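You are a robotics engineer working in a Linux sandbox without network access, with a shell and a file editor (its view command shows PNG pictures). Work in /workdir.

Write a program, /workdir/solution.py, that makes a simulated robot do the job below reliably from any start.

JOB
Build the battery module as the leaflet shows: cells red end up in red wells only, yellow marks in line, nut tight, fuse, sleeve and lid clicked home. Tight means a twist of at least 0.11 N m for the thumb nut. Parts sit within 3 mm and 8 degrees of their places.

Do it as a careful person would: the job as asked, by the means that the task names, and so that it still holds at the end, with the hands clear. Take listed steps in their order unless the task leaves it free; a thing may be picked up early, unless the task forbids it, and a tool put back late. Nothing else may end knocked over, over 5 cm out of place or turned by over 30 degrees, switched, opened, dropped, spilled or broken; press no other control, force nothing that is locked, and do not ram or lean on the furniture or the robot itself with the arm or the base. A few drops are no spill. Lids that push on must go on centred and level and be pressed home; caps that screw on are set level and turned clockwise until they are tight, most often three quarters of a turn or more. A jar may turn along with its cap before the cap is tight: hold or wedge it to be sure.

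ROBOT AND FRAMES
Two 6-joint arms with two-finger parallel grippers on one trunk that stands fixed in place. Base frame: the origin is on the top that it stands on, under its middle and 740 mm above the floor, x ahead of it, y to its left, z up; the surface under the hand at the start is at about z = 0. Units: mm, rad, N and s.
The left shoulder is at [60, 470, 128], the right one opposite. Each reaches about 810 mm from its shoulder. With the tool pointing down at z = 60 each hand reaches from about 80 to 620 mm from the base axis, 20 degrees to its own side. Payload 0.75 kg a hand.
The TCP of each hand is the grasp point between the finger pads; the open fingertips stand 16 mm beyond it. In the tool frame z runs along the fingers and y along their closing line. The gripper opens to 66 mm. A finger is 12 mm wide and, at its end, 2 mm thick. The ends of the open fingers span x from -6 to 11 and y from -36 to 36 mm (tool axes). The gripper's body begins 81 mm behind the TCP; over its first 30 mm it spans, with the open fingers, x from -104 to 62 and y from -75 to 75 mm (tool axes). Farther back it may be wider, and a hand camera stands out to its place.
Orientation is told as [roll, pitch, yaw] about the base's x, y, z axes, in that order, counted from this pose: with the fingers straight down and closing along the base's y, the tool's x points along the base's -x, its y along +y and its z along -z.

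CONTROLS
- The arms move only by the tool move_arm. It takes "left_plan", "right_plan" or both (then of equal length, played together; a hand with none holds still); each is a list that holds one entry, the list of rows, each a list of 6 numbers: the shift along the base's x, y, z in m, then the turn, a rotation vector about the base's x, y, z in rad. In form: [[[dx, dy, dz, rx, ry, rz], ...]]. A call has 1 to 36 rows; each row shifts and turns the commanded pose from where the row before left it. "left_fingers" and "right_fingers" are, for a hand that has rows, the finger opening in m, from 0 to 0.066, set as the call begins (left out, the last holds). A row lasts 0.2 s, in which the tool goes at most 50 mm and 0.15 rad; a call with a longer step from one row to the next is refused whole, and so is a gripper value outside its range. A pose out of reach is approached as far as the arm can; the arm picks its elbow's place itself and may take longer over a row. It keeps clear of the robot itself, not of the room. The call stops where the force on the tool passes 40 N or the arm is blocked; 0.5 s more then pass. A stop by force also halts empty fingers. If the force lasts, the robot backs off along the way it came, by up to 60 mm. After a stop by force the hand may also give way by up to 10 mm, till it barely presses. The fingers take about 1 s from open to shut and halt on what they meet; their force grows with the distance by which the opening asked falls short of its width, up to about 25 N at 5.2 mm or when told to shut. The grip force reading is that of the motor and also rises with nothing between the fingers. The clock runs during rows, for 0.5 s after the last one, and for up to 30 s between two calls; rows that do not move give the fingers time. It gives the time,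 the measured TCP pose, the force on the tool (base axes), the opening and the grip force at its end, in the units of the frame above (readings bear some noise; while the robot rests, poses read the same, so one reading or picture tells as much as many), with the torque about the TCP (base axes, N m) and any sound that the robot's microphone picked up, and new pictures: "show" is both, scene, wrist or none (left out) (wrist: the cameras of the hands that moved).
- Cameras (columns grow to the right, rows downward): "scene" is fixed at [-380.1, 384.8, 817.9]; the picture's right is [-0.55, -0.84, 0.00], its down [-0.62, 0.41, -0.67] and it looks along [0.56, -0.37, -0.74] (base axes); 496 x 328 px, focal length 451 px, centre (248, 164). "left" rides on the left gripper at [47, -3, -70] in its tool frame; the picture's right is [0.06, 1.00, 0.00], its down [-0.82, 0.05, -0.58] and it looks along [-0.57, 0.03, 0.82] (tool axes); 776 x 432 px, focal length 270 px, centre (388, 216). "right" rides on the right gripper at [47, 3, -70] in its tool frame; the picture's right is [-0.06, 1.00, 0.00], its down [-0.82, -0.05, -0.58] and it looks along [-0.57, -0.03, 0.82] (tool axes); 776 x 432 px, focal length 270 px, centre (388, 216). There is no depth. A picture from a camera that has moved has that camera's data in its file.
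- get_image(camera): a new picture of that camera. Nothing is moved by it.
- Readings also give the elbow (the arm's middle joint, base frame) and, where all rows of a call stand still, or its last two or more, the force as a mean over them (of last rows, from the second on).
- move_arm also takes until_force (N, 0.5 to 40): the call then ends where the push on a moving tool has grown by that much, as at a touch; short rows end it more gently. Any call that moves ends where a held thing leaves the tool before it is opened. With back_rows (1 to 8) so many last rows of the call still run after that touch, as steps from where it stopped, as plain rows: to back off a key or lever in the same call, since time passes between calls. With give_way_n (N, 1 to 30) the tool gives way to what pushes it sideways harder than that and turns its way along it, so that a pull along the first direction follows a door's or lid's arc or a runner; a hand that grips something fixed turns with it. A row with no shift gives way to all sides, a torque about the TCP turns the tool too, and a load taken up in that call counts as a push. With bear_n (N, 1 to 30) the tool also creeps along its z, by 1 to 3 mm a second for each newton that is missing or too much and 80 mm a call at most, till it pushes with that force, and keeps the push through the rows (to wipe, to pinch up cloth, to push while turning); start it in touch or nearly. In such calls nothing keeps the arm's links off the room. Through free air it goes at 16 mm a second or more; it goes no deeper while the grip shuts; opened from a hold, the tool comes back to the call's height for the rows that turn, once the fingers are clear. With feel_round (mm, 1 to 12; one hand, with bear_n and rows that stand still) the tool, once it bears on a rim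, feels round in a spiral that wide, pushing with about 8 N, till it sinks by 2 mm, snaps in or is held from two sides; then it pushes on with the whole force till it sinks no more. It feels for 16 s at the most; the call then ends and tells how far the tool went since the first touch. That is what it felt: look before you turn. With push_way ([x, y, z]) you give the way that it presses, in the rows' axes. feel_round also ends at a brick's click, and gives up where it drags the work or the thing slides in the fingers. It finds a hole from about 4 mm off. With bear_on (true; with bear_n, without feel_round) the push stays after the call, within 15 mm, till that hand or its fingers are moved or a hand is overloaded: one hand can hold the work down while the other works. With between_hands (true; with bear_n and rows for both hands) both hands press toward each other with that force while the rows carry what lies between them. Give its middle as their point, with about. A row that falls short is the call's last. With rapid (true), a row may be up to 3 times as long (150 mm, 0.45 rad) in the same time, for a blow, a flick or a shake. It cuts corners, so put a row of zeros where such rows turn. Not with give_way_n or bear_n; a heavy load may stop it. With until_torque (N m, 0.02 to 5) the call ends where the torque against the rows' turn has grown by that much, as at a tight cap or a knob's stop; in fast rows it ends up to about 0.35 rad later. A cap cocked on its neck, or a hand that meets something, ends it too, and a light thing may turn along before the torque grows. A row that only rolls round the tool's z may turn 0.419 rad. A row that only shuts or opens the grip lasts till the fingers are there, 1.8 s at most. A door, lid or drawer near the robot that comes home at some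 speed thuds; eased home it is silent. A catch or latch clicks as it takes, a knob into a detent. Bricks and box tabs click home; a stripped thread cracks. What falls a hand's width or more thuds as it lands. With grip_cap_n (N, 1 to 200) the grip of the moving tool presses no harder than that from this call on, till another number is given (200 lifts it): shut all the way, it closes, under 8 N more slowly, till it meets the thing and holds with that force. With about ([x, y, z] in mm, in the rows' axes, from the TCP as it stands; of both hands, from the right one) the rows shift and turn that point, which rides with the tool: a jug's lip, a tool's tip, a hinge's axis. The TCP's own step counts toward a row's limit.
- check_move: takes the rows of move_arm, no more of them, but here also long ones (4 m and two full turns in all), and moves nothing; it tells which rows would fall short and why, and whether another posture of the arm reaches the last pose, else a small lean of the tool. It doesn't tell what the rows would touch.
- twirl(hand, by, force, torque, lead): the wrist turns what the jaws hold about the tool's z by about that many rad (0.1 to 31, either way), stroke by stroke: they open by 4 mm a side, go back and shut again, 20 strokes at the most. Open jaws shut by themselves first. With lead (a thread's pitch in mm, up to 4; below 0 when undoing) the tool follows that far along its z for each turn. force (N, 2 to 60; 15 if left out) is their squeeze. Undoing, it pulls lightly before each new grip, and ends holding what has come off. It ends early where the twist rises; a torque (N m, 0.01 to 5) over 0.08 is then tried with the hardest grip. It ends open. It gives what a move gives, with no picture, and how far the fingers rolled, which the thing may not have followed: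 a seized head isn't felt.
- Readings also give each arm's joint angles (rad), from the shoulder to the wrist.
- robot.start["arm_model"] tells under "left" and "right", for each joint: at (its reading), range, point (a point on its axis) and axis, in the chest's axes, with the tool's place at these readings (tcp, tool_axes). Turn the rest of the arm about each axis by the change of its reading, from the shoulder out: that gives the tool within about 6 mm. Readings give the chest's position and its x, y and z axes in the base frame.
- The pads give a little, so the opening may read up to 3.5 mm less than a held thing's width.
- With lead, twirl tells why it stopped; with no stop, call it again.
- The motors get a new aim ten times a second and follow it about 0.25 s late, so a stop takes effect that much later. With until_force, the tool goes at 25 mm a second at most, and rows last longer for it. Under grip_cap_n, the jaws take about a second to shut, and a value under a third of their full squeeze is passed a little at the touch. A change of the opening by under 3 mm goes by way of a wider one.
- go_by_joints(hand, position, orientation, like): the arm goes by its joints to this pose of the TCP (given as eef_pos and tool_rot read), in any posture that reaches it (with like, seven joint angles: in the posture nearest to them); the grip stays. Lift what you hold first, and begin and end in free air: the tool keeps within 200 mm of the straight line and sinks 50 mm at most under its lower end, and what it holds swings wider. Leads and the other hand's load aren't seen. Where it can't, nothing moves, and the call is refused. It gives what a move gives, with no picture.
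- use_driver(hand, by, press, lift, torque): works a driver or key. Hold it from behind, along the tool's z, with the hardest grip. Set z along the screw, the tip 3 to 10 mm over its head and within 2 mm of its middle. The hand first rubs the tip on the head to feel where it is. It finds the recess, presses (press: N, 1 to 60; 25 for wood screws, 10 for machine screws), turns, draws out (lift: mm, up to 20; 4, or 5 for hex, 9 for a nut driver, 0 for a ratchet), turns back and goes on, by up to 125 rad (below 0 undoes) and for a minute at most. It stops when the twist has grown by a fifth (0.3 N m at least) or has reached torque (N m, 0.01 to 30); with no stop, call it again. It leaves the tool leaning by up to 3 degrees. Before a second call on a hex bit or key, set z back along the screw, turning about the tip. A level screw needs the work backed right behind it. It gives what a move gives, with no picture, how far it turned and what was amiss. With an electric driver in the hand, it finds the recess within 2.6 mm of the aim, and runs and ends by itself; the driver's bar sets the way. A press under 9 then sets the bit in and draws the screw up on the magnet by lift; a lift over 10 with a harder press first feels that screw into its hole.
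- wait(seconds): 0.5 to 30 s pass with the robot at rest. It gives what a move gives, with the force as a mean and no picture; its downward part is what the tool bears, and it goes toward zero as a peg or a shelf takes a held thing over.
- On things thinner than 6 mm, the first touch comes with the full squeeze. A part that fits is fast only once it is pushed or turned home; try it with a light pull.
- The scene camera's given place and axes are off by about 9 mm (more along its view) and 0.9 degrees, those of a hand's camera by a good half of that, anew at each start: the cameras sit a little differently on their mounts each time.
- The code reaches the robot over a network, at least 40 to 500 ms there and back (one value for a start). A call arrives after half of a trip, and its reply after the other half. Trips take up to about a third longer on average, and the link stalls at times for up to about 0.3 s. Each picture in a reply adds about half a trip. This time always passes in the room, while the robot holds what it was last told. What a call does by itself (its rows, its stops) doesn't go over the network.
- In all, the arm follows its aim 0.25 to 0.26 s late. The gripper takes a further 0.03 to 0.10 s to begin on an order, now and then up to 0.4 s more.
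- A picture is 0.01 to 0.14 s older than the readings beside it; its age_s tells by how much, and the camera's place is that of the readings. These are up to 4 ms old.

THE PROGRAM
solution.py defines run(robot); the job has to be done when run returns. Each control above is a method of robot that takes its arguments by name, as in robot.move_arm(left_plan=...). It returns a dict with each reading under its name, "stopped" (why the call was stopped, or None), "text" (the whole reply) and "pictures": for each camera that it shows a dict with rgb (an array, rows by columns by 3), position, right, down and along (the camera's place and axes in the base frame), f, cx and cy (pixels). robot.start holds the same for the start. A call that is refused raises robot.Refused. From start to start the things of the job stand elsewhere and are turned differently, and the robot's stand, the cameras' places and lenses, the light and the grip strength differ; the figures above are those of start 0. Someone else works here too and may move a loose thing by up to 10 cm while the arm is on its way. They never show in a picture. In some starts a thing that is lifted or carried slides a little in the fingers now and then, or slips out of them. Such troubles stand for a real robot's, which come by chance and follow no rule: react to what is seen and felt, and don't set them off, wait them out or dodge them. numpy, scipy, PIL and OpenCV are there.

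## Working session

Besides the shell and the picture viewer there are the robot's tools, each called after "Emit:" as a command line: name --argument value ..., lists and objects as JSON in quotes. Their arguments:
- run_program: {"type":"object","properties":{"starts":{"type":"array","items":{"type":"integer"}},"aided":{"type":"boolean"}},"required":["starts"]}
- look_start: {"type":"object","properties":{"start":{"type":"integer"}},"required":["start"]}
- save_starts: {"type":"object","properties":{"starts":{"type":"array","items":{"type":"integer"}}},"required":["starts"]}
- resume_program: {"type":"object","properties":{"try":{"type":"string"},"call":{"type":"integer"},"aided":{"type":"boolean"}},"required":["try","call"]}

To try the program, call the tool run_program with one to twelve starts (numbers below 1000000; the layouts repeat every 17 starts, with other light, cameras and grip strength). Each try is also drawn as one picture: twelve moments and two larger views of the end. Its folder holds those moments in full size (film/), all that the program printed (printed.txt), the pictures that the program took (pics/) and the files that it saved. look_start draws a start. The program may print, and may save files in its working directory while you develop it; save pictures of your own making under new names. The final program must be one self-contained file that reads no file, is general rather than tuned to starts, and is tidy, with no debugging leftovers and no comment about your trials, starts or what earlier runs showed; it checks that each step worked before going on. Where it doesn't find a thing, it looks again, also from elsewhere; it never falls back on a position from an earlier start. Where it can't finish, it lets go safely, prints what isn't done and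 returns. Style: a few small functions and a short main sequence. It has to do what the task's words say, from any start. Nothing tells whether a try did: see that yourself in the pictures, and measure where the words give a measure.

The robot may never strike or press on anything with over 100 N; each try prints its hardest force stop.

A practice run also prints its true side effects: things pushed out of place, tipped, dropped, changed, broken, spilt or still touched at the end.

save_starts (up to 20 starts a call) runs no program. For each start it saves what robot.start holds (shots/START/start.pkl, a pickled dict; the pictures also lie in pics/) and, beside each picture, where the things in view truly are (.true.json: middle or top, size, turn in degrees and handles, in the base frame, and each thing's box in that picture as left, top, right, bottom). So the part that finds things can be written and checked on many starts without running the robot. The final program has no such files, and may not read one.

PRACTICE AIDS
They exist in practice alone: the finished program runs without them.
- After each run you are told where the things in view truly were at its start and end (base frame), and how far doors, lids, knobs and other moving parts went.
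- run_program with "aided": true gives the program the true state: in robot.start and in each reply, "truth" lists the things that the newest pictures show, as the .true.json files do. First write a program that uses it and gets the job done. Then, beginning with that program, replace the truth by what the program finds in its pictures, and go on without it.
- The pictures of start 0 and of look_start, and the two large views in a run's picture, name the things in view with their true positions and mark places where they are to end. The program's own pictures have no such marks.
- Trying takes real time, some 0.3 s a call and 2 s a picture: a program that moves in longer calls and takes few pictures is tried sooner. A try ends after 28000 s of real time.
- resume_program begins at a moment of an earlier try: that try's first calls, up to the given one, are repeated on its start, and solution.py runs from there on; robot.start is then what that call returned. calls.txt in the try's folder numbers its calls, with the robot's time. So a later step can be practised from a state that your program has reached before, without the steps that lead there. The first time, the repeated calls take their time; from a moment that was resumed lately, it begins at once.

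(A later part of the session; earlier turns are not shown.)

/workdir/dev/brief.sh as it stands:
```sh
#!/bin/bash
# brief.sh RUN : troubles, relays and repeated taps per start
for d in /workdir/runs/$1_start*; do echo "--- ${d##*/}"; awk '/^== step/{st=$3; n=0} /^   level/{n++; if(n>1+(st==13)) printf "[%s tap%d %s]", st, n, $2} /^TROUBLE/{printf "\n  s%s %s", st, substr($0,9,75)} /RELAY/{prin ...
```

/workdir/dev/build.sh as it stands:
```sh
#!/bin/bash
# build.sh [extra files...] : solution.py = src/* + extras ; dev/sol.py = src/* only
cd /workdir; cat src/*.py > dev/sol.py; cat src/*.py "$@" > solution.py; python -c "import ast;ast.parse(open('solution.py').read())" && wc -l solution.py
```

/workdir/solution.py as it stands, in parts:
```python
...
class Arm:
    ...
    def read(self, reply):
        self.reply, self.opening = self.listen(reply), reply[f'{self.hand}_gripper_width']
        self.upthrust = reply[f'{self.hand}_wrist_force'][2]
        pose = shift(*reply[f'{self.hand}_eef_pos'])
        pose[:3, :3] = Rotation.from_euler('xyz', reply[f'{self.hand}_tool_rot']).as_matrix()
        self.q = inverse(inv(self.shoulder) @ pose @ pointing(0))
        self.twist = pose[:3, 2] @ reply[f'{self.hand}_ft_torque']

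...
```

```bash
cd /workdir/dev; for r in 39 37 23; do echo "-- $r"; awk '/== step 13/,/== step 14/' ../runs/027_start$r/notes.txt | sed 's/  */ /g' | awk '/fit SLEEVE/{s=$0} /fit PLATE|fit FOOT/{p=$0} /fit JIG/{j=$0} /level/{sub(/ d .*/,"",s); sub(/ d .*/,"",p); sub(/ d .*/,"",j); sub(/.*fit /,"",p); sub(/.*fit /,"",j); print $0, "|", s, "|", p}' | cut -c1-200 | tail -13; awk '/== step 12/,/== step 13/' ../runs/027_start$r/notes.txt | grep "fit BOARD\|fit JIG" | tail -3 | sed 's/  */ /g'; done
```

```text
-- 39
 level 97.8 offset [-0.9 0.9] miss [-0.7 -0.3] False |  v128 fit SLEEVE 0.93 n107 [ 241.7 -148.5 128.2 -0.4 -0. -0.3] | PLATE 0.50 n79 [ 242.6 -149.7 84.8 -0.1 0.1 -1.5]
 level 98.4 offset [ 0.1 -1.6] miss [-0.4 -0.3] False |  v130 fit SLEEVE 0.93 n107 [ 242. -152.9 127.8 -1.1 0.1 -2.4] | PLATE 0.53 n83 [ 242.9 -149.9 84.7 -0.1 0.1 -1.3]
 level 98.4 offset [1.1 1.5] miss [-0.4 0.3] False |  v132 fit SLEEVE 0.92 n107 [ 243.6 -147.4 128.1 -0.1 0. -2.6] | PLATE 0.51 n79 [ 242.4 -150.2 84.7 -0.1 0.1 -1.5]
 level 97.5 offset [-2.1 -0.4] miss [-0.6 -0.2] False |  v134 fit SLEEVE 0.92 n106 [ 240.1 -148. 128.2 0.5 0.1 -0.1] | PLATE 0.51 n80 [ 242.3 -150. 84.7 -0.1 0.1 -1.2]
 level 98.6 offset [ 2. -1.3] miss [-0. -0.2] False |  v136 fit SLEEVE 0.92 n101 [ 245.2 -151.4 128.5 -0.6 0.1 0.7] | PLATE 0.52 n81 [ 242.6 -150.1 84.7 -0.1 0. -1.6]
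 level 36.5 offset [-0.7 2.6] miss [-0.1 -0.7] True |  v138 fit SLEEVE 0.94 n111 [ 241.7 -147.3 127.9 -0.2 -0. -3.1] | PLATE 0.53 n83 [ 242.5 -150.2 84.6 -0.1 0.1 -1.8]
 level 7.8 offset [0 0] miss [-0.5 -0. ] False |  v141 fit SLEEVE 0.87 n77 [ 242.3 -147.3 37.5 0.6 0. -0.8] | FOOT 0.77 n37 [ 241.9 -150.6 -0.6 -0.1 0. -0.7]
 level 7.7 offset [0 0] miss [-0.1 0.1] False |  v143 fit SLEEVE 0.89 n80 [ 242.8 -150.3 37.8 0.1 0.2 -0.6] | FOOT 0.71 n30 [ 242.2 -151.1 -0.6 -0.1 0. 0. ]
 level 8.0 offset [1. 0.] miss [0.2 0.9] False |  v145 fit SLEEVE 0.88 n81 [ 244.2 -148.6 38.1 0.4 -0.2 0.7] | FOOT 0.69 n29 [ 242.1 -151.1 -0.6 -0. 0. 0. ]
 level 8.3 offset [-0.9 0.9] miss [-0.3 0.1] False |  v147 fit SLEEVE 0.88 n96 [ 241.6 -149.5 39.3 -0.6 0.4 0.9] | FOOT 0.73 n32 [ 242. -151.3 -0.7 -0.1 0. 0.2]
 level 8.8 offset [ 0.1 -1.6] miss [0.1 0.2] False |  v149 fit SLEEVE 0.86 n96 [ 242.8 -150.3 38.2 0.6 -0.2 0.3] | FOOT 0.63 n27 [ 242.1 -151.2 -0.6 -0.1 0.1 0.4]
 level 8.1 offset [1.1 1.5] miss [0.4 1.1] False |  v151 fit SLEEVE 0.87 n79 [ 244.2 -148.7 38.7 0.7 -0.7 0.1] | FOOT 0.73 n32 [ 242.4 -151.2 -0.7 -0. 0.1 0.7]
 level -0.1 offset [-2.1 -0.4] miss [-0.2 0.9] True |  v153 fit SLEEVE 0.92 n78 [ 241.3 -151. 37.7 -0.2 0.3 2.1] | FOOT 0.70 n31 [ 242.2 -151.1 -0.6 -0. 0. 0.6]
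 v115 fit JIG 0.91 n102 [ 243.6 -149.7 -0.1 0. 0.1 0. ] d [ 0.4 -0.4 -0.1 0.6 1. 0.9]
 v115 fit BOARD 0.91 n154 [ 244.4 -150.4 115.6 0. 0.1 -1.7] d [0. 0. 0. 0. 0. 0.3]
 v116 fit JIG 0.92 n109 [ 243.4 -149.6 0.1 0. 0.1 0. ] d [ 0.2 -0.3 0.1 0.4 1.1 0.5]
-- 37
 level 130.5 offset [0 0] miss [ 1.7 -3.4] False |  v133 fit SLEEVE 0.88 n115 [237.9 -2.1 156.2 -0.4 -0.4 0. ] | PLATE 0.61 n103 [236.1 1.4 84.7 -0. 0. -0.6]
 level 128.5 offset [0 0] miss [ 0.7 -1.8] False |  v135 fit SLEEVE 0.93 n112 [236.6 -0.4 154.3 -1.3 -0.5 -0.5] | PLATE 0.58 n98 [236. 1.4 84.8 -0. 0. -0.4]
 level 97.2 offset [1. 0.] miss [0.6 0.2] False |  v137 fit SLEEVE 0.90 n111 [237. 0.3 129.5 -1.2 -0.2 -0.3] | PLATE 0.56 n85 [236.1 1.5 84.6 -0.1 0.1 -0.5]
 level 36.0 offset [-0.9 0.9] miss [ 0.6 -0.2] True |  v139 fit SLEEVE 0.90 n129 [235.7 -0.1 128.7 -0.8 -0.3 0.3] | PLATE 0.55 n84 [236.3 1.2 84.7 -0.1 0. -0.3]
 level 0.1 offset [0 0] miss [0.4 0.2] True |  v142 fit SLEEVE 0.83 n94 [237.2 2.4 38.2 -0.2 -0.8 -0.3] | FOOT 0.84 n41 [235.6 1.2 -1. -0.1 0.1 -0.6]
 v126 fit JIG 0.91 n107 [235.3 1.3 -0.1 0.1 0. 0.3] d [-0.7 -0.7 -0.1 1.1 0.6 0.7]
 v126 fit BOARD 0.89 n145 [236.2 0.1 115.7 0.1 0.1 -1.4] d [-0. -0. 0. 0. -0. -1.6]
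 v127 fit JIG 0.89 n110 [235.6 1.5 -0. 0.1 0.1 0.4] d [-0.4 -0.5 -0. 1.1 1.1 1.7]
-- 23
 level 115.0 offset [0 0] miss [0.4 0.3] False |  v132 fit SLEEVE 0.90 n128 [284.3 0.4 140.7 -0.6 0.8 -3.2] | PLATE 0.52 n87 [283.8 0.2 84.6 -0.1 -0. -1. ]
 level 114.3 offset [0 0] miss [-0.6 -0.3] False |  v136 fit SLEEVE 0.92 n100 [283.3 -0.4 140. -0.2 0.8 -4. ] | PLATE 0.53 n88 [283.8 -0.1 84.8 -0.1 -0.1 -1.3]
 level 122.0 offset [1. 0.] miss [-0.7 2.5] False |  v138 fit SLEEVE 0.91 n72 [284.4 2.2 147.8 0.5 0.4 1.9] | PLATE 0.52 n87 [283.9 -0.2 84.8 -0.1 -0.1 -1.2]
 level 112.6 offset [-0.9 0.9] miss [-0.1 -0.8] False |  v142 fit SLEEVE 0.86 n128 [282.9 0.1 138.5 -0.4 0.8 -2.7] | PLATE 0.53 n86 [283.8 0.2 84.9 -0.1 -0.1 -1.2]
 level 119.4 offset [ 0.1 -1.6] miss [-1.4 0.1] False |  v145 fit SLEEVE 0.92 n140 [282.7 -1.2 145.3 0. 0.4 -2.5] | PLATE 0.53 n88 [283.8 0.4 84.9 -0.1 -0.1 -1.1]
 level 120.1 offset [1.1 1.5] miss [ 0.4 -0.6] False |  v147 fit SLEEVE 0.85 n73 [285.8 0.7 146. -0.5 0.2 2. ] | PLATE 0.53 n87 [284.2 -0. 84.9 -0.1 -0.1 -1.2]
 level 129.0 offset [-2.1 -0.4] miss [-0.3 0.7] False |  v150 fit SLEEVE 0.81 n70 [282. 0.3 154.9 -0.3 0.2 2.5] | PLATE 0.52 n85 [284.3 0.1 84.9 -0.1 -0.1 -1. ]
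 level 127.5 offset [ 2. -1.3] miss [0.4 2.9] False |  v154 fit SLEEVE 0.88 n67 [286.9 1.3 153.3 -0.8 0. 26.9] | PLATE 0.55 n93 [284.4 -0.1 84.8 -0.2 -0.1 -0.4]
 level 124.2 offset [-0.7 2.6] miss [2.6 2.1] False |  v157 fit SLEEVE 0.88 n131 [286.2 4.3 150.1 0.4 0.1 -2.3] | PLATE 0.52 n87 [284.3 -0.2 84.9 -0.2 -0.1 -1.4]
 level 122.8 offset [-1.4 -2.7] miss [-0.4 3. ] False |  v159 fit SLEEVE 0.88 n134 [282.6 0. 148.7 -0.3 0.6 -2.4] | PLATE 0.52 n87 [284.3 -0.1 84.9 -0.2 -0.1 -1.6]
 level 36.1 offset [0 0] miss [ 0.4 -0.1] True |  v169 fit SLEEVE 0.90 n122 [283.1 -0.6 128.2 0. 1.2 -30.1] | PLATE 0.52 n80 [284. -0.2 84.9 -0.2 -0. -1.1]
 level -0.6 offset [0 0] miss [-0.9 -0.2] True |  v172 fit SLEEVE 0.83 n58 [284.8 -3.6 38.3 -0.8 0.4 -1.5] | FOOT 0.81 n44 [284.5 -2. -0.3 -0.1 -0.1 -1.1]
 v123 fit JIG 0.87 n98 [283.9 -3.8 -0.1 0.1 0. -0.4] d [-0.2 -0.8 -0.1 1.3 0.6 0.4]
 v123 fit BOARD 0.92 n163 [282.6 -4.2 115.6 0.2 -0.1 -1.7] d [ 0.1 0.1 0. 0. -0. 0.6]
 v124 fit JIG 0.85 n106 [284. -3.6 -0.3 0. 0.1 -0.3] d [-0.1 -0.6 -0.3 0.2 1. 1.5]
```

```bash
cd /workdir/dev; for d in ../runs/027_start*; do echo -n "${d##*_} "; awk '/^== step/{st=$3} /^truth/{ if(st==11||st==12||st==10||st==7) printf "%s ", substr($0,7,70)} /^peak/{printf "%s", $0} END{print ""}' $d/notes.txt | sed 's/\.0//g; s/[][()]//g; s/, /,/g'; done; ls ../runs/027_start35; cat ../src/70_plan.py ../src/85_survey.py
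```

```text
start23 285,-1,110,-90,0,85,135 284,2,123,-91,0,115,130 284,2,151,44,2,141,162 283,-25,135,-91,1,123,147 peak MB 252 cpu 96
start29 287,-49,110,-89,0,85,135 288,-50,122,-89,0,115,130 288,-51,151,-49,2,140,161 286,-78,135,90,2,123,147 peak MB 254 cpu 69
start31 286,-49,110,-90,0,85,135 286,-49,122,-91,0,115,130 286,-49,151,170,1,141,161 283,-78,136,87,1,124,148 peak MB 251 cpu 110
start32 286,100,110,-89,0,85,135 288,100,122,-90,0,115,130 287,100,150,-14,1,140,160 284,73,135,-93,2,123,147 peak MB 248 cpu 111
start34 236,-51,110,-91,0,85,135 237,-49,122,-90,0,115,130 237,-50,150,-142,1,140,160 235,-77,135,87,0,123,147 peak MB 251 cpu 123
start35 285,51,110,-90,0,85,135 285,51,122,-88,0,115,130 285,53,150,-21,1,139,160 285,23,136,90,2,124,148 peak MB 254 cpu 82
start36 286,49,110,-90,0,85,135 285,51,122,-89,0,115,130 286,50,150,137,1,140,160 284,23,135,-91,2,123,147 peak MB 249 cpu 123
start37 235,-1,110,-90,0,85,135 236,0,122,-89,0,115,130 236,-1,152,148,2,141,162 235,-28,135,89,3,123,148 peak MB 248 cpu 67
start38 285,-1,110,-90,0,85,135 283,4,123,-89,0,115,131 284,4,150,-104,2,140,161 284,-26,135,-91,1,123,147 peak MB 255 cpu 102
start39 235,-148,110,-90,0,85,135 236,-148,122,-89,0,115,130 237,-148,150,-23,1,139,160 236,-177,135,-90,2,123,148 peak MB 244 cpu 82
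start41 285,-101,110,-89,0,85,135 286,-101,122,-92,0,115,130 286,-100,150,-30,2,139,160 286,-128,135,-91,2,123,147 peak MB 246 cpu 93
start45 285,-49,110,-90,0,85,135 286,-48,122,-91,0,115,130 286,-50,149,157,1,139,160 286,-77,135,90,1,123,147 peak MB 251 cpu 87
calls.txt
film
film.png
log.pkl
notes.txt
pics
printed.txt
solution.py


# ---------------------------------------------------------------- choosing a hold

Plan = collections.namedtuple('Plan', 'cost part arm grip goal step')
NO_PLAN, DETOUR = Plan(np.inf, *[None] * 5), 3.5


def cheapest(plans):
    return min(plans, key=lambda plan: plan.cost, default=NO_PLAN)


def strain(arm, pose, rise):
    """A cost for the arm's posture at the pose and above it; endless where it cannot get there."""
    if pose[2, 2] > -0.2 or abs(pose[2, 1]) > 0.55:
        return np.inf
    low, high = arm.joints_for(pose), arm.joints_for(shift(z=rise) @ pose)
    spare = np.min([low - JOINT_LOW, high - JOINT_LOW, JOINT_HIGH - low, JOINT_HIGH - high], axis=0)
    if spare.min() < 0:
        return np.inf
    return 6 * np.maximum(0.35 - spare, 0).sum() + 0.7 * abs(low[3]) + 0.15 * abs(low[5]) + 5 * (1 + pose[2, 2])


def crowding(room, pose, opening, leeway_up):
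    """A cost for how near the hand comes to other things; endless where staying that much higher would not clear them."""
    points = carry(pose, hand_points(opening))
    overlap = max(room.overlap(points, HAND_MARGINS), 0)
    if overlap > leeway_up:
        return np.inf
    return overlap / 4 + np.clip(room.overlap(points + overlap * UP, HAND_MARGINS + 1), 0, 12) / 4


def awkwardness(room, kind, pose):
    """A cost for building a part in with the tool leaning, or with the camera looking across something."""
    if kind is NUT and pose[2, 2] > -0.99:
        return np.inf
    return 8 * (pose[2, 0] + 0.1) ** 2 + (room.overlap(carry(pose, [(24, -4, 0), (24, 4, 0)]), 0) > -10)


def approach(step):
    """From how high above its seat a part is brought in; a cell has to clear its neighbours, the sleeve the stack."""
    return 84 if step.kind is CELL else 142 if step.kind is SLEEVE else step.entry + 24


def effort(bench, room, arm, opening, step=None):
    """The function that gives the whole cost of having the tool at a pose, on the table or for a step."""
    rise, leeway_up = (0.8 * approach(step), 20 if step.kind is CELL else 1.5) if step else (45, 5)
    failed, known = np.reshape(bench.failed, (-1, 4, 4)), {}

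    def cost(pose):
        key = np.rint(pose * 500 + 0.123).astype(int).tobytes()
        if key not in known:
            known[key] = strain(arm, pose, rise) + (awkwardness(room, step.kind, pose) if step else 0)
            if known[key] < np.inf:
                letdowns = (norm((failed - pose) * [100, 100, 100, 1], axis=(1, 2)) < 60).sum()
                known[key] += crowding(room, pose, opening, leeway_up) + 0.7 * letdowns ** 2
        return known[key]

    return cost


def best_transfer(bench, room, part, goal, step=None, limit=np.inf):
    """The easiest way to bring a part to the goal in one hold, if one costs less than the limit."""
    best, holds = NO_PLAN, part.kind.grips
    for arm, (width, opening) in itertools.product(bench.arms, {grip[1:] for grip in holds}):
        taking, leaving = effort(bench, room, arm, opening), effort(bench, room, arm, width + 6, step)
        for grip in holds:
            cost = taking(part.pose @ grip.pose) if grip[1:] == (width, opening) else np.inf
            for turn in part.kind.turns if cost < limit else ():
                total = cost + 1.5 * leaving(goal @ turn @ grip.pose)
                if total < limit:
                    best, limit = Plan(total, part, arm, grip, goal @ turn, step), total
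    return best


def rests(bench, room, part, lying=False, away_from=None):
    """Poses in which the part can be put down on bare table, at spots that are handy for the arms."""
    free = cv2.erode(bench.bare & (room.heights[0] < 2), disc(24 + (part.kind.middle if lying else part.kind.radius)))
    handy = -norm(MAP_SPOTS - bench.jig[:2, 3], axis=2) - 0.5 * norm(MAP_SPOTS - part.middle[:2], axis=2)
    handy[(free == 0) | (away_from is not None and norm(MAP_SPOTS - away_from[:2], axis=2) < 170)] = -FAR
    stances = ([shift(z=part.kind.radius) @ rest @ shift(z=-part.kind.middle) for rest in LYING[0][::2]] if lying
               else ends(70) if part.kind is CELL else turns(12)[:max(12 // len(part.kind.turns), 1)])
    for _ in range(10):
        _, best, _, cell = cv2.minMaxLoc(handy)
        if best > -FAR:
            yield from (shift(*MAP_SPOTS[cell[::-1]]) @ stance for stance in stances)
        cv2.circle(handy, cell, 70 // MAP_STEP, -FAR, -1)


def best_relay(bench, part, goal, step, limit=np.inf, lying=False):
    """The easiest way to put the part down where another hold can bring it to the goal."""
    best, room = NO_PLAN, bench.room(part)
    for rest in rests(bench, room, part, lying):
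        onward = best_transfer(bench, room, Part(part.kind, rest), goal, step, limit - DETOUR).cost + DETOUR
        plan = best_transfer(bench, room, part, rest, None, 2 * (limit - onward)) if onward < limit else NO_PLAN
        if plan.arm:
            best = plan._replace(cost=onward + plan.cost / 2)
            limit = best.cost
    return best


def rearrangements(bench, part):
    """Ways to help a part that cannot be stood up as it is: to lay it down otherwise, or to move what is near it."""
    for stand in itertools.islice(rests(bench, bench.room(part), part), 2):
        yield best_relay(bench, part, stand, None, lying=True)
    for other in sorted(bench.loose, key=lambda other: norm((other.middle - part.middle)[:2]) - 2 * other.middle[2]):
        if other is not part and norm((other.middle - part.middle)[:2]) < 160:
            room = bench.room(other)
            yield cheapest(best_transfer(bench, room, other, rest) for rest in rests(bench, room, other, False, part.middle))


def choose(bench, step):
    """What to do next for a step: to build a part in, or first to put something down elsewhere."""
    goal, parts = bench.host(step).pose @ step.place, [part for part in bench.loose if part.kind is step.kind]
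    best = cheapest(best_transfer(bench, bench.room(part), part, goal, step) for part in parts)
    for part in parts:
        if best.cost > DETOUR + 3:
            best = cheapest([best, best_relay(bench, part, goal, step, best.cost - 2)])
    for plan in itertools.chain([best], *(rearrangements(bench, part) for part in parts)):
        if plan.arm:
            return plan
    bench.loose = [part for part in bench.loose if part not in parts]
    raise Trouble(f'no {step.kind.name} can be taken')


# ---------------------------------------------------------------- looking round

def glance(arm, pose):
    """A picture from as near to the pose as the arm gets, on a way high above all things."""
    with contextlib.suppress(Trouble):
        arm.follow(arm.swing(arm.q, arm.joints_near(pose)), opening=66)
    return arm.look()


def sweep(arm, aside=0.0):
    """Pictures of the arm's half of the table; toward the table's end the hand keeps near its own base."""
    stations = np.array([(1.3, -1), (1.3, 1), (0.85, 1), (0.8, -1), (0.3, -1), (0.45, 1), (0.05, 1), (-0.25, -1)])
    return [glance(arm, arm.shoulder @ turn_z(-inward * arm.side) @ shift(np.clip(275 + 150 * inward, 220, 350), 0, 125)
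                   @ pointing(1.15 * turn * arm.side, -0.1)) for inward, turn in stations - (aside, 0)]


def vantages(bench, arm, point, height):
    """Poses of many kinds, high above all things, from which the camera sees the point beside the fingers."""
    room, outward = Room(bench.fixed), heading(point - arm.shoulder[:3, 3])
    for yaw, lean in ((0, 0.75), (0.8, 0.55), (1.5, 0.3), (0, 0), (-1.5, 0.3), (-0.8, 0.55), (0, 0.35)):
        camera = pointing(outward + yaw, lean) @ arm.mount
        way = camera[:3, :3] @ [0, -0.3, 1]
        eye = point + way * (height + camera[2, 3] - point[2]) / way[2]
        pose = shift(*(eye - camera[:3, 3])) @ pointing(outward + yaw, lean)
        pose = arm.tool_at(arm.joints_near(pose))
        if pose[2, 3] > height - 25 and room.overlap(carry(pose, HAND_BODY), 3) < 0:
            yield pose


def learn_from(view, foot):
    """Calibrates the view's arm by the foot, if the view shows it."""
    view.locate()
    for guess in [foot] + [shift(*(point - foot[:3, 3])[:2]) @ foot for _, point in blobs([view], 'red', [45], 35, 1)]:
        fit = seek_shape(view, LANDMARK, guess, UNCALIBRATED, scatter(guess, FOOT_SCATTER))
        if fit.share > 0.55 and fit.count > 100:
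            view.arm.note(view, fit)
            view.arm.calibrate(foot)
            return


def learn_fingers(view):
    view.locate()
    view.fingers, own = [], view.fingers
    fit = fit_shape([view], fingers(view.opening), view.tool, np.array([3, 3, 5, 10, 10, 30]), (), (24, 12, 6, 3, 2))
    view.fingers = own
    if fit.share > 0.6:
        view.arm.note(view, fit, of_fingers=True)
    return fit.share > 0.6


def find_bearings(bench):
    """Finds the foot and calibrates both arms by it; gives the pictures that it took for that."""
    for aside in (0, 0.2, -0.2):
        sweeps = [sweep(arm, aside) for arm in bench.arms[::-1]][::-1]
        foot = find_foot(sweeps[0][:4] + sweeps[1][:4])
        if foot is not None:
            break
    else:
        raise Trouble('the foot is not to be seen')
    for arm, views in zip(bench.arms, sweeps):
        views += [glance(arm, pose) for pose in vantages(bench, arm, carry(foot, 30 * UP), 205)]
        glance(arm, arm.home)
        for view in views[::-1]:
            learn_from(view, foot)
        any(learn_fingers(view) for view in views[7::-1])
        arm.calibrate(foot)
    left, right = (arm.stand[:3, 3] for arm in bench.arms)
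    foot = inv(shift(*(left + right)[:2] / 2) @ turn_z(heading(left - right) - np.pi / 2) @ shift(-60)) @ foot
    for arm, views in zip(bench.arms, sweeps):
        arm.calibrate(foot)
        for view in views:
            view.locate()
    bench.jig, bench.built = foot, [Part(JIG, foot), Part(FOOT, foot)]
    return sweeps[0] + sweeps[1]


def survey(bench, views, lost=None):
    """Maps the table and finds all loose parts; the lost kind is sought in every posture."""
    bench.fixed, bench.table, bench.bare = chart(views)
    bench.loose = []
    for kind in (SLEEVE, CELL, PLATE, BOARD, LID, NUT, PILLAR, FUSE):
        bench.loose += find_parts(bench, views, kind, kind is lost)
    for part in bench.loose:
        if part.kind is SLEEVE:
            turn_to_label(views, part)


def look_again(bench, step, attempt):
    """Looks for the step's lost part from new places; it may also have fallen into its own place."""
    for arm in bench.arms:
        park(bench, arm)
    views = [view for arm in bench.arms for view in sweep(arm, 0.2 * np.sin(2 * attempt))]
    arm, part = bench.arms[int(bench.jig[1, 3] < 0)], Part(step.kind, bench.host(step).pose @ step.place)
    closer = [glance(arm, pose) for pose in vantages(bench, arm, part.middle, 240)]
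    if np.median([shows(bench, view, part) for view in closer or views]) > 0.15:
        bench.built.append(part)
    survey(bench, views + closer, step.kind if attempt > 1 else None)
    if part in bench.built and (step.clicks or step.kind is NUT):
        bench.loose.append(bench.built.pop())
```

```bash
cd /workdir; dev/build.sh dev/debug.py; python3 -c "import ast;ast.parse(open('solution.py').read())"; df -h . | tail -1; du -sh runs
```

```text
1687 solution.py
/dev/vda        252G  9.3G   72G  12% /
7.9G	runs
```

Emit:
run_program --starts '[52,53,54,55,56,57,58,59,60,61,62,63]' --aided true

```text
start 52: the program ran to its end; ended at 1710 s after 1004 calls; force stops 0; side effects: none; picture: runs/028_start52/film.png
truly, at the start (base frame, mm): battery cell middle [152.0, 289.0, 35.0], turned 97.0 degrees; battery cell middle [106.0, 194.0, 35.0], turned -45.0 degrees; battery cell middle [365.0, 301.0, 43.0], turned -100.0 degrees; battery cell middle [296.0, 211.0, 43.0], turned -100.0 degrees; battery cell middle [348.0, 202.0, 43.0], turned -100.0 degrees; battery cell middle [127.0, -5.0, 35.0], turned -151.0 degrees; battery cell middle [356.0, 251.0, 43.0], turned -100.0 degrees; link plate middle [238.0, -84.0, 25.0], turned -3.0 degrees; contact pillar middle [223.0, -166.0, 16.0], turned 155.0 degrees; control board middle [375.0, -239.0, 23.0], turned -49.0 degrees; thumb nut middle [226.0, -370.0, 10.0], turned -26.0 degrees; pink fuse middle [309.0, -259.0, 6.0], turned 147.0 degrees; module sleeve middle [386.0, -95.0, 68.0], turned -88.0 degrees; module lid middle [381.0, -242.0, 8.0], turned -49.0 degrees; cell board middle [326.0, 231.0, 11.0], turned -100.0 degrees; ring binder middle [660.0, -550.0, 159.0], turned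 -88.0 degrees
truly, at the end (base frame, mm): link plate middle [300.0, 187.0, 49.0], turned 62.0 degrees; control board middle [307.0, 179.0, 42.0], turned 62.0 degrees; thumb nut middle [313.0, 173.0, 36.0], turned 61.0 degrees; module sleeve middle [285.0, 50.0, 93.0], turned -89.0 degrees; module lid middle [285.0, 50.0, 161.0], turned -91.0 degrees; cell board middle [321.0, 236.0, 11.0], turned -100.0 degrees; parts board middle [224.0, -237.0, 8.0], turned -78.0 degrees; ring binder middle [660.0, -550.0, 159.0], turned -88.0 degrees; pencil middle [693.0, -394.0, 89.0], turned -29.0 degrees; leaflet middle [585.0, 172.0, 133.0], turned -101.0 degrees; pen middle [696.0, -425.0, 75.0], turned 29.0 degrees

start 53: the program ran to its end; ended at 1531 s after 776 calls; force stops 0; side effects: none; picture: runs/028_start53/film.png
truly, at the start (base frame, mm): battery cell middle [174.0, 366.0, 35.0], turned -21.0 degrees; battery cell middle [298.0, 312.0, 43.0], turned -95.0 degrees; battery cell middle [354.0, 356.0, 43.0], turned -95.0 degrees; battery cell middle [127.0, 243.0, 35.0], turned 123.0 degrees; battery cell middle [345.0, 257.0, 43.0], turned -95.0 degrees; battery cell middle [189.0, 33.0, 35.0], turned 134.0 degrees; battery cell middle [349.0, 307.0, 43.0], turned -95.0 degrees; link plate middle [166.0, 154.0, 25.0], turned 106.0 degrees; control board middle [488.0, -248.0, 16.0], turned -145.0 degrees; thumb nut middle [92.0, -16.0, 10.0], turned -157.0 degrees; pink fuse middle [362.0, -301.0, 12.0], turned -164.0 degrees; module sleeve middle [373.0, -83.0, 68.0], turned -70.0 degrees; module lid middle [441.0, -206.0, 8.0], turned -75.0 degrees; ring binder middle [660.0, -550.0, 159.0], turned -88.0 degrees; cell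 board middle [321.0, 284.0, 11.0], turned -95.0 degrees; pencil middle [693.0, -394.0, 89.0], turned -29.0 degrees
truly, at the end (base frame, mm): module sleeve middle [285.0, 50.0, 93.0], turned -91.0 degrees; module lid middle [285.0, 50.0, 161.0], turned -90.0 degrees; cell board middle [317.0, 287.0, 11.0], turned -94.0 degrees; parts board middle [187.0, -227.0, 8.0], turned -109.0 degrees; ring binder middle [660.0, -550.0, 159.0], turned -88.0 degrees; leaflet middle [602.0, 201.0, 133.0], turned -98.0 degrees; pencil middle [693.0, -394.0, 89.0], turned -29.0 degrees; pen middle [696.0, -425.0, 75.0], turned 29.0 degrees

start 54: the program ran to its end; ended at 1159 s after 700 calls; force stops 0; side effects: none; picture: runs/028_start54/film.png
truly, at the start (base frame, mm): battery cell middle [60.0, 288.0, 35.0], turned 179.0 degrees; battery cell middle [247.0, 250.0, 43.0], turned -77.0 degrees; battery cell middle [287.0, 311.0, 43.0], turned -77.0 degrees; battery cell middle [258.0, 202.0, 43.0], turned -77.0 degrees; battery cell middle [309.0, 213.0, 43.0], turned -77.0 degrees; battery cell middle [146.0, -65.0, 35.0], turned -111.0 degrees; battery cell middle [298.0, 262.0, 43.0], turned -77.0 degrees; link plate middle [28.0, 137.0, 25.0], turned 65.0 degrees; contact pillar middle [60.0, -232.0, 8.0], turned 54.0 degrees; thumb nut middle [440.0, -373.0, 10.0], turned 86.0 degrees; pink fuse middle [153.0, 29.0, 12.0], turned -116.0 degrees; module sleeve middle [429.0, -134.0, 68.0], turned 166.0 degrees; module lid middle [416.0, -249.0, 8.0], turned -89.0 degrees; ring binder middle [610.0, -600.0, 159.0], turned -88.0 degrees; pencil middle [643.0, -444.0, 89.0], turned -29.0 degrees; pen middle [646.0, -475.0, 75.0],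 turned 29.0 degrees
truly, at the end (base frame, mm): module sleeve middle [235.0, 0.0, 93.0], turned -92.0 degrees; module lid middle [235.0, 0.0, 161.0], turned -91.0 degrees; parts board middle [224.0, -264.0, 8.0], turned -89.0 degrees; cell board middle [276.0, 234.0, 11.0], turned -76.0 degrees; ring binder middle [610.0, -600.0, 159.0], turned -88.0 degrees; pencil middle [643.0, -444.0, 89.0], turned -29.0 degrees; pen middle [646.0, -475.0, 75.0], turned 29.0 degrees; leaflet middle [542.0, 166.0, 133.0], turned -93.0 degrees; pen middle [669.0, -488.0, 75.0], turned 91.0 degrees; marker pen middle [673.0, -443.0, 72.0], turned 17.0 degrees; pen pot middle [671.0, -460.0, 49.0], turned -90.0 degrees; pencil middle [698.0, -475.0, 89.0], turned 150.0 degrees; pen middle [695.0, -446.0, 75.0], turned -152.0 degrees

start 55: the program ran to its end; ended at 1177 s after 747 calls; force stops 0; side effects: none; picture: runs/028_start55/film.png
truly, at the start (base frame, mm): battery cell middle [114.0, 324.0, 35.0], turned 66.0 degrees; battery cell middle [345.0, 283.0, 43.0], turned -110.0 degrees; battery cell middle [411.0, 312.0, 43.0], turned -110.0 degrees; battery cell middle [328.0, 236.0, 43.0], turned -110.0 degrees; battery cell middle [377.0, 218.0, 43.0], turned -110.0 degrees; battery cell middle [178.0, 83.0, 35.0], turned 96.0 degrees; battery cell middle [394.0, 265.0, 43.0], turned -110.0 degrees; link plate middle [248.0, -146.0, 25.0], turned -2.0 degrees; contact pillar middle [368.0, -396.0, 8.0], turned 122.0 degrees; control board middle [486.0, -256.0, 23.0], turned -48.0 degrees; thumb nut middle [163.0, 12.0, 10.0], turned -96.0 degrees; module sleeve middle [407.0, -108.0, 68.0], turned -7.0 degrees; module lid middle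 [494.0, -255.0, 8.0], turned -146.0 degrees; module foot middle [281.0, 0.0, 31.0], turned -90.0 degrees; cell board middle [361.0, 250.0, 11.0], turned -110.0 degrees; parts board middle [260.0, -295.0, 8.0], turned -90.0 degrees
truly, at the end (base frame, mm): link plate middle [286.0, -1.0, 110.0], turned -90.0 degrees; control board middle [285.0, -1.0, 122.0], turned -92.0 degrees; thumb nut middle [286.0, -1.0, 133.0], turned -133.0 degrees; pink fuse middle [284.0, -28.0, 135.0], turned -94.0 degrees; module sleeve middle [285.0, 0.0, 94.0], turned -88.0 degrees; module lid middle [285.0, 0.0, 162.0], turned -89.0 degrees; parts board middle [260.0, -295.0, 8.0], turned -90.0 degrees; cell board middle [358.0, 252.0, 11.0], turned -109.0 degrees; ring binder middle [660.0, -600.0, 159.0], turned -88.0 degrees; pencil middle [693.0, -444.0, 89.0], turned -29.0 degrees; pen middle [696.0, -475.0, 75.0], turned 29.0 degrees

start 56: the program ran to its end; ended at 1693 s after 889 calls; force stops 0; side effects: none; picture: runs/028_start56/film.png
truly, at the start (base frame, mm): battery cell middle [216.0, 130.0, 35.0], turned -114.0 degrees; battery cell middle [295.0, 60.0, 43.0], turned -86.0 degrees; battery cell middle [344.0, 114.0, 43.0], turned -86.0 degrees; battery cell middle [72.0, -85.0, 35.0], turned -143.0 degrees; battery cell middle [351.0, 14.0, 43.0], turned -86.0 degrees; battery cell middle [71.0, -221.0, 35.0], turned -19.0 degrees; battery cell middle [347.0, 64.0, 43.0], turned -86.0 degrees; link plate middle [161.0, -285.0, 25.0], turned 83.0 degrees; contact pillar middle [424.0, -153.0, 8.0], turned 123.0 degrees; contact pillar middle [332.0, -167.0, 8.0], turned 138.0 degrees; control board middle [443.0, -425.0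, 18.0], turned -110.0 degrees; thumb nut middle [192.0, -589.0, 10.0], turned -119.0 degrees; pink fuse middle [375.0, -129.0, 12.0], turned -150.0 degrees; module sleeve middle [376.0, -316.0, 68.0], turned -97.0 degrees; module lid middle [493.0, -441.0, 8.0], turned 84.0 degrees; cell board middle [323.0, 37.0, 11.0], turned -86.0 degrees
truly, at the end (base frame, mm): battery cell middle [214.0, -137.0, 60.0], turned -167.0 degrees; battery cell middle [234.0, -125.0, 60.0], turned 152.0 degrees; link plate middle [234.0, -149.0, 110.0], turned -88.0 degrees; control board middle [443.0, -425.0, 18.0], turned -110.0 degrees; thumb nut middle [192.0, -589.0, 10.0], turned -119.0 degrees; pink fuse middle [93.0, -164.0, 12.0], turned -90.0 degrees; module sleeve middle [376.0, -316.0, 68.0], turned -97.0 degrees; module lid middle [493.0, -441.0, 8.0], turned 84.0 degrees; parts board middle [210.0, -445.0, 8.0], turned -90.0 degrees; module foot middle [231.0, -150.0, 31.0], turned -89.0 degrees; pencil middle [643.0, -594.0, 89.0], turned -29.0 degrees; pen middle [646.0, -625.0, 75.0], turned 29.0 degrees; ring binder middle [610.0, -750.0, 159.0], turned -88.0 degrees; cell board middle [322.0, 36.0, 11.0], turned -86.0 degrees; marker pen middle [673.0, -593.0, 72.0], turned 17.0 degrees
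call budget spent in step 9

start 57: the program ran to its end; ended at 1213 s after 742 calls; force stops 0; side effects: none; picture: runs/028_start57/film.png
truly, at the start (base frame, mm): battery cell middle [159.0, 250.0, 35.0], turned 174.0 degrees; battery cell middle [267.0, 267.0, 43.0], turned -109.0 degrees; battery cell middle [333.0, 297.0, 43.0], turned -109.0 degrees; battery cell middle [251.0, 220.0, 43.0], turned -109.0 degrees; battery cell middle [300.0, 203.0, 43.0], turned -109.0 degrees; battery cell middle [391.0, -28.0, 35.0], turned 128.0 degrees; battery cell middle [316.0, 250.0, 43.0], turned -109.0 degrees; link plate middle [130.0, -77.0, 25.0], turned -97.0 degrees; contact pillar middle [251.0, -114.0, 8.0], turned -150.0 degrees; control board middle [173.0, -303.0, 8.0], turned -90.0 degrees; pink fuse middle [339.0, -419.0, 12.0], turned -128.0 degrees; module sleeve middle [440.0, -110.0, 68.0], turned -99.0 degrees; module lid middle [409.0, -332.0, 8.0], turned -53.0 degrees; module foot middle [281.0, 0.0, 31.0], turned -90.0 degrees; cell board middle [284.0, 235.0, 11.0], turned -109.0 degrees; parts board middle [260.0, -295.0, 8.0], turned -90.0 degrees
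truly, at the end (base frame, mm): module sleeve middle [285.0, 0.0, 93.0], turned -90.0 degrees; module lid middle [286.0, 0.0, 162.0], turned -90.0 degrees; parts board middle [260.0, -295.0, 8.0], turned -90.0 degrees; cell board middle [280.0, 238.0, 11.0], turned -108.0 degrees; ring binder middle [660.0, -600.0, 159.0], turned -88.0 degrees; pencil middle [693.0, -444.0, 89.0], turned -29.0 degrees; pen middle [696.0, -475.0, 75.0], turned 29.0 degrees

start 58: the program ran to its end; ended at 1191 s after 758 calls; force stops 0; side effects: none; picture: runs/028_start58/film.png
truly, at the start (base frame, mm): battery cell middle [194.0, 124.0, 35.0], turned 136.0 degrees; battery cell middle [336.0, 191.0, 43.0], turned -106.0 degrees; battery cell middle [400.0, 224.0, 43.0], turned -106.0 degrees; battery cell middle [322.0, 143.0, 43.0], turned -106.0 degrees; battery cell middle [372.0, 128.0, 43.0], turned -106.0 degrees; battery cell middle [228.0, 14.0, 35.0], turned -131.0 degrees; battery cell middle [386.0, 176.0, 43.0], turned -106.0 degrees; link plate middle [47.0, -123.0, 25.0], turned 21.0 degrees; contact pillar middle [392.0, -238.0, 8.0], turned -38.0 degrees; control board middle [308.0, -549.0, 8.0], turned 168.0 degrees; thumb nut middle [176.0, -114.0, 10.0], turned -39.0 degrees; pink fuse middle [218.0, -465.0, 20.0], turned -174.0 degrees; module sleeve middle [305.0, -240.0, 68.0], turned 77.0 degrees; module lid middle [455.0, -425.0, 8.0], turned -150.0 degrees; cell board middle [354.0, 159.0, 11.0], turned -106.0 degrees; module foot middle [281.0, -100.0, 31.0], turned -90.0 degrees
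truly, at the end (base frame, mm): module sleeve middle [284.0, -100.0, 93.0], turned -90.0 degrees; module lid middle [284.0, -100.0, 161.0], turned -90.0 degrees; parts board middle [246.0, -430.0, 8.0], turned -82.0 degrees; cell board middle [351.0, 162.0, 11.0], turned -106.0 degrees; module foot middle [280.0, -100.0, 31.0], turned -90.0 degrees; pencil middle [693.0, -544.0, 89.0], turned -29.0 degrees; ring binder middle [660.0, -700.0, 159.0], turned -88.0 degrees

start 59: the program ran to its end; ended at 1258 s after 749 calls; force stops 0; side effects: none; picture: runs/028_start59/film.png
truly, at the start (base frame, mm): battery cell middle [198.0, 259.0, 35.0], turned -115.0 degrees; battery cell middle [326.0, 245.0, 43.0], turned -103.0 degrees; battery cell middle [388.0, 282.0, 43.0], turned -103.0 degrees; battery cell middle [314.0, 196.0, 43.0], turned -103.0 degrees; battery cell middle [365.0, 184.0, 43.0], turned -103.0 degrees; battery cell middle [112.0, 24.0, 35.0], turned 97.0 degrees; battery cell middle [376.0, 233.0, 43.0], turned -103.0 degrees; link plate middle [169.0, -72.0, 25.0], turned 2.0 degrees; contact pillar middle [296.0, -106.0, 8.0], turned -26.0 degrees; contact pillar middle [417.0, -204.0, 8.0], turned 46.0 degrees; control board middle [531.0, -246.0, 23.0], turned -107.0 degrees; thumb nut middle [439.0, -322.0, 10.0], turned 99.0 degrees; pink fuse middle [255.0, -113.0, 12.0], turned -103.0 degrees; module sleeve middle [432.0, -21.0, 68.0], turned -4.0 degrees; module lid middle [528.0, -245.0, 8.0], turned 31.0 degrees; cell board middle [345.0, 215.0, 11.0], turned -103.0 degrees
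truly, at the end (base frame, mm): link plate middle [283.0, -1.0, 110.0], turned -90.0 degrees; control board middle [283.0, -1.0, 122.0], turned -92.0 degrees; thumb nut middle [283.0, -1.0, 133.0], turned 114.0 degrees; pink fuse middle [282.0, -27.0, 135.0], turned -91.0 degrees; module sleeve middle [284.0, 0.0, 94.0], turned -91.0 degrees; module lid middle [284.0, 0.0, 162.0], turned 88.0 degrees; parts board middle [260.0, -295.0, 8.0], turned -90.0 degrees; cell board middle [340.0, 219.0, 11.0], turned -103.0 degrees; ring binder middle [660.0, -600.0, 159.0], turned -88.0 degrees; pencil middle [693.0, -444.0, 89.0], turned -29.0 degrees; pen middle [696.0, -475.0, 75.0], turned 29.0 degrees

start 60: the program ran to its end; ended at 1232 s after 693 calls; force stops 0; side effects: none; picture: runs/028_start60/film.png
truly, at the start (base frame, mm): battery cell middle [65.0, 239.0, 35.0], turned -16.0 degrees; battery cell middle [62.0, 83.0, 35.0], turned -37.0 degrees; battery cell middle [223.0, 264.0, 43.0], turned -65.0 degrees; battery cell middle [218.0, 151.0, 43.0], turned -65.0 degrees; battery cell middle [265.0, 173.0, 43.0], turned -65.0 degrees; battery cell middle [76.0, -133.0, 35.0], turned -134.0 degrees; battery cell middle [244.0, 219.0, 43.0], turned -65.0 degrees; link plate middle [-36.0, -192.0, 25.0], turned -129.0 degrees; contact pillar middle [403.0, -274.0, 8.0], turned -61.0 degrees; contact pillar middle [52.0, -93.0, 8.0], turned 59.0 degrees; control board middle [373.0, -386.0, 20.0], turned -45.0 degrees; thumb nut middle [251.0, -487.0, 10.0], turned 123.0 degrees; pink fuse middle [260.0, -364.0, 12.0], turned 104.0 degrees; module sleeve middle [287.0, -167.0, 68.0], turned -20.0 degrees; module lid middle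 [335.0, -413.0, 8.0], turned -86.0 degrees; module foot middle [181.0, -50.0, 31.0], turned -90.0 degrees
truly, at the end (base frame, mm): module sleeve middle [185.0, -50.0, 93.0], turned -90.0 degrees; module lid middle [185.0, -50.0, 161.0], turned -90.0 degrees; parts board middle [160.0, -345.0, 8.0], turned -90.0 degrees; pencil middle [593.0, -494.0, 89.0], turned -29.0 degrees; ring binder middle [560.0, -650.0, 159.0], turned -88.0 degrees; pen middle [596.0, -525.0, 75.0], turned 29.0 degrees; cell board middle [229.0, 192.0, 11.0], turned -64.0 degrees; marker pen middle [623.0, -493.0, 72.0], turned 17.0 degrees; pen middle [619.0, -538.0, 75.0], turned 91.0 degrees; pen middle [645.0, -496.0, 75.0], turned -152.0 degrees; pen pot middle [620.0, -510.0, 49.0], turned -90.0 degrees; pencil middle [648.0, -526.0, 89.0], turned 150.0 degrees

start 61: the program ran to its end; ended at 1456 s after 730 calls; force stops 0; side effects: none; picture: runs/028_start61/film.png
truly, at the start (base frame, mm): battery cell middle [125.0, 329.0, 35.0], turned -26.0 degrees; battery cell middle [298.0, 241.0, 43.0], turned -64.0 degrees; battery cell middle [322.0, 309.0, 43.0], turned -64.0 degrees; battery cell middle [320.0, 196.0, 43.0], turned -64.0 degrees; battery cell middle [367.0, 219.0, 43.0], turned -64.0 degrees; battery cell middle [225.0, -107.0, 35.0], turned 64.0 degrees; battery cell middle [344.0, 264.0, 43.0], turned -64.0 degrees; link plate middle [116.0, 160.0, 25.0], turned -26.0 degrees; control board middle [306.0, -202.0, 15.0], turned -165.0 degrees; thumb nut middle [328.0, -118.0, 10.0], turned 17.0 degrees; module sleeve middle [441.0, -51.0, 68.0], turned -150.0 degrees; module lid middle [368.0, -363.0, 8.0], turned -166.0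 degrees; cell board middle [332.0, 230.0, 11.0], turned -64.0 degrees; module foot middle [281.0, 0.0, 31.0], turned -90.0 degrees; parts board middle [246.0, -242.0, 8.0], turned -91.0 degrees; leaflet middle [640.0, 64.0, 133.0], turned -95.0 degrees
truly, at the end (base frame, mm): module sleeve middle [286.0, 0.0, 93.0], turned -89.0 degrees; module lid middle [286.0, 0.0, 161.0], turned -90.0 degrees; parts board middle [245.0, -242.0, 8.0], turned -91.0 degrees; cell board middle [325.0, 235.0, 11.0], turned -62.0 degrees; ring binder middle [660.0, -600.0, 159.0], turned -88.0 degrees; pencil middle [693.0, -444.0, 89.0], turned -29.0 degrees; pen middle [696.0, -475.0, 75.0], turned 29.0 degrees

start 62: the program ran to its end; ended at 1147 s after 725 calls; force stops 0; side effects: none; picture: runs/028_start62/film.png
truly, at the start (base frame, mm): battery cell middle [108.0, 156.0, 35.0], turned -46.0 degrees; battery cell middle [171.0, 224.0, 35.0], turned -43.0 degrees; battery cell middle [334.0, 236.0, 43.0], turned -74.0 degrees; battery cell middle [312.0, 125.0, 43.0], turned -74.0 degrees; battery cell middle [361.0, 140.0, 43.0], turned -74.0 degrees; battery cell middle [247.0, -166.0, 35.0], turned -145.0 degrees; battery cell middle [348.0, 188.0, 43.0], turned -74.0 degrees; link plate middle [119.0, -216.0, 25.0], turned -22.0 degrees; contact pillar middle [242.0, -224.0, 8.0], turned -170.0 degrees; control board middle [231.0, -478.0, 13.0], turned 55.0 degrees; thumb nut middle [498.0, -441.0, 10.0], turned 106.0 degrees; pink fuse middle [317.0, -177.0, 12.0], turned 53.0 degrees; module sleeve middle [403.0, -180.0, 68.0], turned 14.0 degrees; module lid middle [511.0, -322.0, 8.0], turned -87.0 degrees; cell board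 middle [330.0, 157.0, 11.0], turned -74.0 degrees; module foot middle [281.0, -50.0, 31.0], turned -90.0 degrees
truly, at the end (base frame, mm): module sleeve middle [285.0, -50.0, 93.0], turned -88.0 degrees; module lid middle [285.0, -50.0, 161.0], turned -89.0 degrees; parts board middle [282.0, -370.0, 8.0], turned -92.0 degrees; cell board middle [327.0, 160.0, 11.0], turned -73.0 degrees; ring binder middle [660.0, -650.0, 159.0], turned -88.0 degrees; pencil middle [693.0, -494.0, 89.0], turned -29.0 degrees; pen middle [696.0, -525.0, 75.0], turned 29.0 degrees

start 63: the program ran to its end; ended at 1129 s after 707 calls; force stops 0; side effects: none; picture: runs/028_start63/film.png
truly, at the start (base frame, mm): battery cell middle [90.0, 172.0, 35.0], turned 30.0 degrees; battery cell middle [261.0, 236.0, 43.0], turned -86.0 degrees; battery cell middle [309.0, 289.0, 43.0], turned -86.0 degrees; battery cell middle [264.0, 186.0, 43.0], turned -86.0 degrees; battery cell middle [316.0, 189.0, 43.0], turned -86.0 degrees; battery cell middle [182.0, 37.0, 35.0], turned -109.0 degrees; battery cell middle [312.0, 239.0, 43.0], turned -86.0 degrees; link plate middle [143.0, -220.0, 25.0], turned 71.0 degrees; contact pillar middle [475.0, -173.0, 8.0], turned 43.0 degrees; contact pillar middle [301.0, -146.0, 8.0], turned 146.0 degrees; control board middle [453.0, -367.0, 18.0], turned 66.0 degrees; thumb nut middle [372.0, -494.0, 10.0], turned -107.0 degrees; pink fuse middle [161.0, -313.0, 12.0], turned -12.0 degrees; module sleeve middle [384.0, -196.0, 68.0], turned 8.0 degrees; module lid middle [402.0, -361.0, 8.0], turned -98.0 degrees; cell board middle [288.0, 212.0, 11.0], turned -86.0 degrees
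truly, at the end (base frame, mm): module sleeve middle [285.0, -50.0, 93.0], turned -90.0 degrees; module lid middle [285.0, -50.0, 161.0], turned -91.0 degrees; parts board middle [260.0, -345.0, 8.0], turned -90.0 degrees; cell board middle [284.0, 218.0, 11.0], turned -85.0 degrees; ring binder middle [660.0, -650.0, 159.0], turned -88.0 degrees; pencil middle [693.0, -494.0, 89.0], turned -29.0 degrees; pen middle [696.0, -525.0, 75.0], turned 29.0 degrees
```

```bash
cd /workdir/dev; ./brief.sh 028 12 2>&1 | cut -c1-170
```

```text
--- 028_start52
[9 tap2 1.1]
  s11 RELAY 471 4.3 thumb
  s11 473 the thumb nut is not where it was
  s11 RELAY 520 4.4 thumb
  s11 523 the thumb nut is not where it was
  s11 RELAY 570 4.8 thumb
  s11 573 the thumb nut is not where it was
  s11 RELAY 620 4.9 thumb
  s11 623 the thumb nut is not where it was
  s11 RELAY 670 4.9 thumb
  s11 794 stopped in row 29 (left hand): the torque grew by the amount asked; the
  s12 RELAY 806 8.3 fuse[13 tap3 35.5][13 tap4 0.2]
--- 028_start53

  s8 RELAY 345 7.7 pillar
  s9 RELAY 410 10.2 pillar
  s11 RELAY 515 4.7 thumb
  s11 637 stopped in row 29 (left hand): the torque grew by the amount asked; the
--- 028_start54

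  s11 562 stopped in row 28 (right hand): the torque grew by the amount asked; th
--- 028_start55

  s11 561 stopped in row 31 (left hand): the torque grew by the amount asked; the
--- 028_start56
[0 tap2 -0.2][6 tap2 27.5][6 tap3 28.3][6 tap4 28.5][6 tap5 28.4][6 tap6 28.4][6 tap7 28.4][6 tap8 18.1]
  s9 523 the pillar does not stay at its place
  s9 RELAY 570 9.9 pillar
  s9 572 the pillar is not where it was
  s9 619 no pillar can be taken
  s9 RELAY 666 0.1 fuse
  s9 687 no pillar can be taken
  s9 734 no pillar can be taken
  s9 781 no pillar can be taken
  s9 828 no pillar can be taken
  s9 875 no pillar can be taken
--- 028_start57
[10 tap2 0.6]
  s11 RELAY 463 5.4 thumb
  s11 593 stopped in row 8 (right hand): the torque grew by the amount asked; the[12 tap2 -0.9]
--- 028_start58

  s3 RELAY 175 3.8 cell
  s5 RELAY 270 10.7 cell
  s6 RELAY 328 10.8 cell[10 tap2 0.7]
  s11 625 stopped in row 29 (right hand): the torque grew by the amount asked; th
--- 028_start59

  s11 562 stopped in row 29 (right hand): the torque grew by the amount asked; th
--- 028_start60
[0 tap2 0.8]
  s11 562 stopped in row 32 (right hand): the torque grew by the amount asked; th
--- 028_start61

  s7 321 the link plate is not where it was
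  s7 323 the link plate is the other way round[10 tap2 1.3]
  s11 581 stopped in row 32 (right hand): the torque grew by the amount asked; th
  s12 RELAY 589 5.2 fuse
--- 028_start62

  s2 140 the cell is not where it was
  s11 577 stopped in row 31 (right hand): the torque grew by the amount asked; th
  s12 RELAY 586 5.9 fuse
--- 028_start63

  s11 565 stopped in row 31 (right hand): the torque grew by the amount asked; th
```

```bash
cd /workdir/dev; awk '/== step 11/,/== step 12/' ../runs/028_start52/notes.txt | sed 's/  */ /g' | grep -n "PLAN\|TROUBLE\|level\|SURVEY\|heard\|shows" | cut -c1-200 | head -40
```

```text
2:PLAN 471 4.3 2s right thumb nut RELAY [ 229. -369. 26. -0. 15. 33.] [121. -50. 26. -0. 15. 30.]
5:TROUBLE 473 the thumb nut is not where it was
30: shows -0.16
31: shows -0.37
32: shows -0.68
33: shows -0.67
34: shows -0.59
35: shows -0.28
36: shows -0.5
37:SURVEY v111..133 10 s sle(390,-97,67) lid(384,-244,9) nut(217,-444,14) fus(311,-261,8/90)
38:PLAN 520 4.4 1s right thumb nut RELAY [ 220. -443. 26. -0. 15. 15.] [143. -31. 26. -0. 15. 75.]
42:TROUBLE 523 the thumb nut is not where it was
67: shows -0.14
68: shows -0.35
69: shows -0.69
70: shows -0.67
71: shows -0.59
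72: shows -0.28
73: shows -0.45
74:SURVEY v135..157 104 s sle(390,-96,68) lid(384,-244,9) nut(216,-444,13) fus(311,-261,8/90)
75:PLAN 570 4.8 2s right thumb nut RELAY [ 219. -445. 26. -0. 15. -24.] [145. -34. 26. -0. 15. 0.]
79:TROUBLE 573 the thumb nut is not where it was
104: shows -0.17
105: shows -0.36
106: shows -0.67
107: shows -0.65
108: shows -0.6
109: shows -0.28
110: shows -0.48
111:SURVEY v159..181 9 s sle(390,-97,67) lid(384,-244,8) nut(216,-444,13) fus(311,-261,14/90)
112:PLAN 620 4.9 2s right thumb nut RELAY [ 219. -442. 25. -0. 15. 42.] [209. -47. 26. 0. 15. 165.]
116:TROUBLE 623 the thumb nut is not where it was
141: shows -0.13
142: shows -0.38
143: shows -0.69
144: shows -0.66
145: shows -0.61
146: shows -0.26
147: shows -0.51
148:SURVEY v183..205 133 s sle(390,-96,68) lid(384,-244,9) nut(217,-444,13) fus(311,-261,7/90)
```

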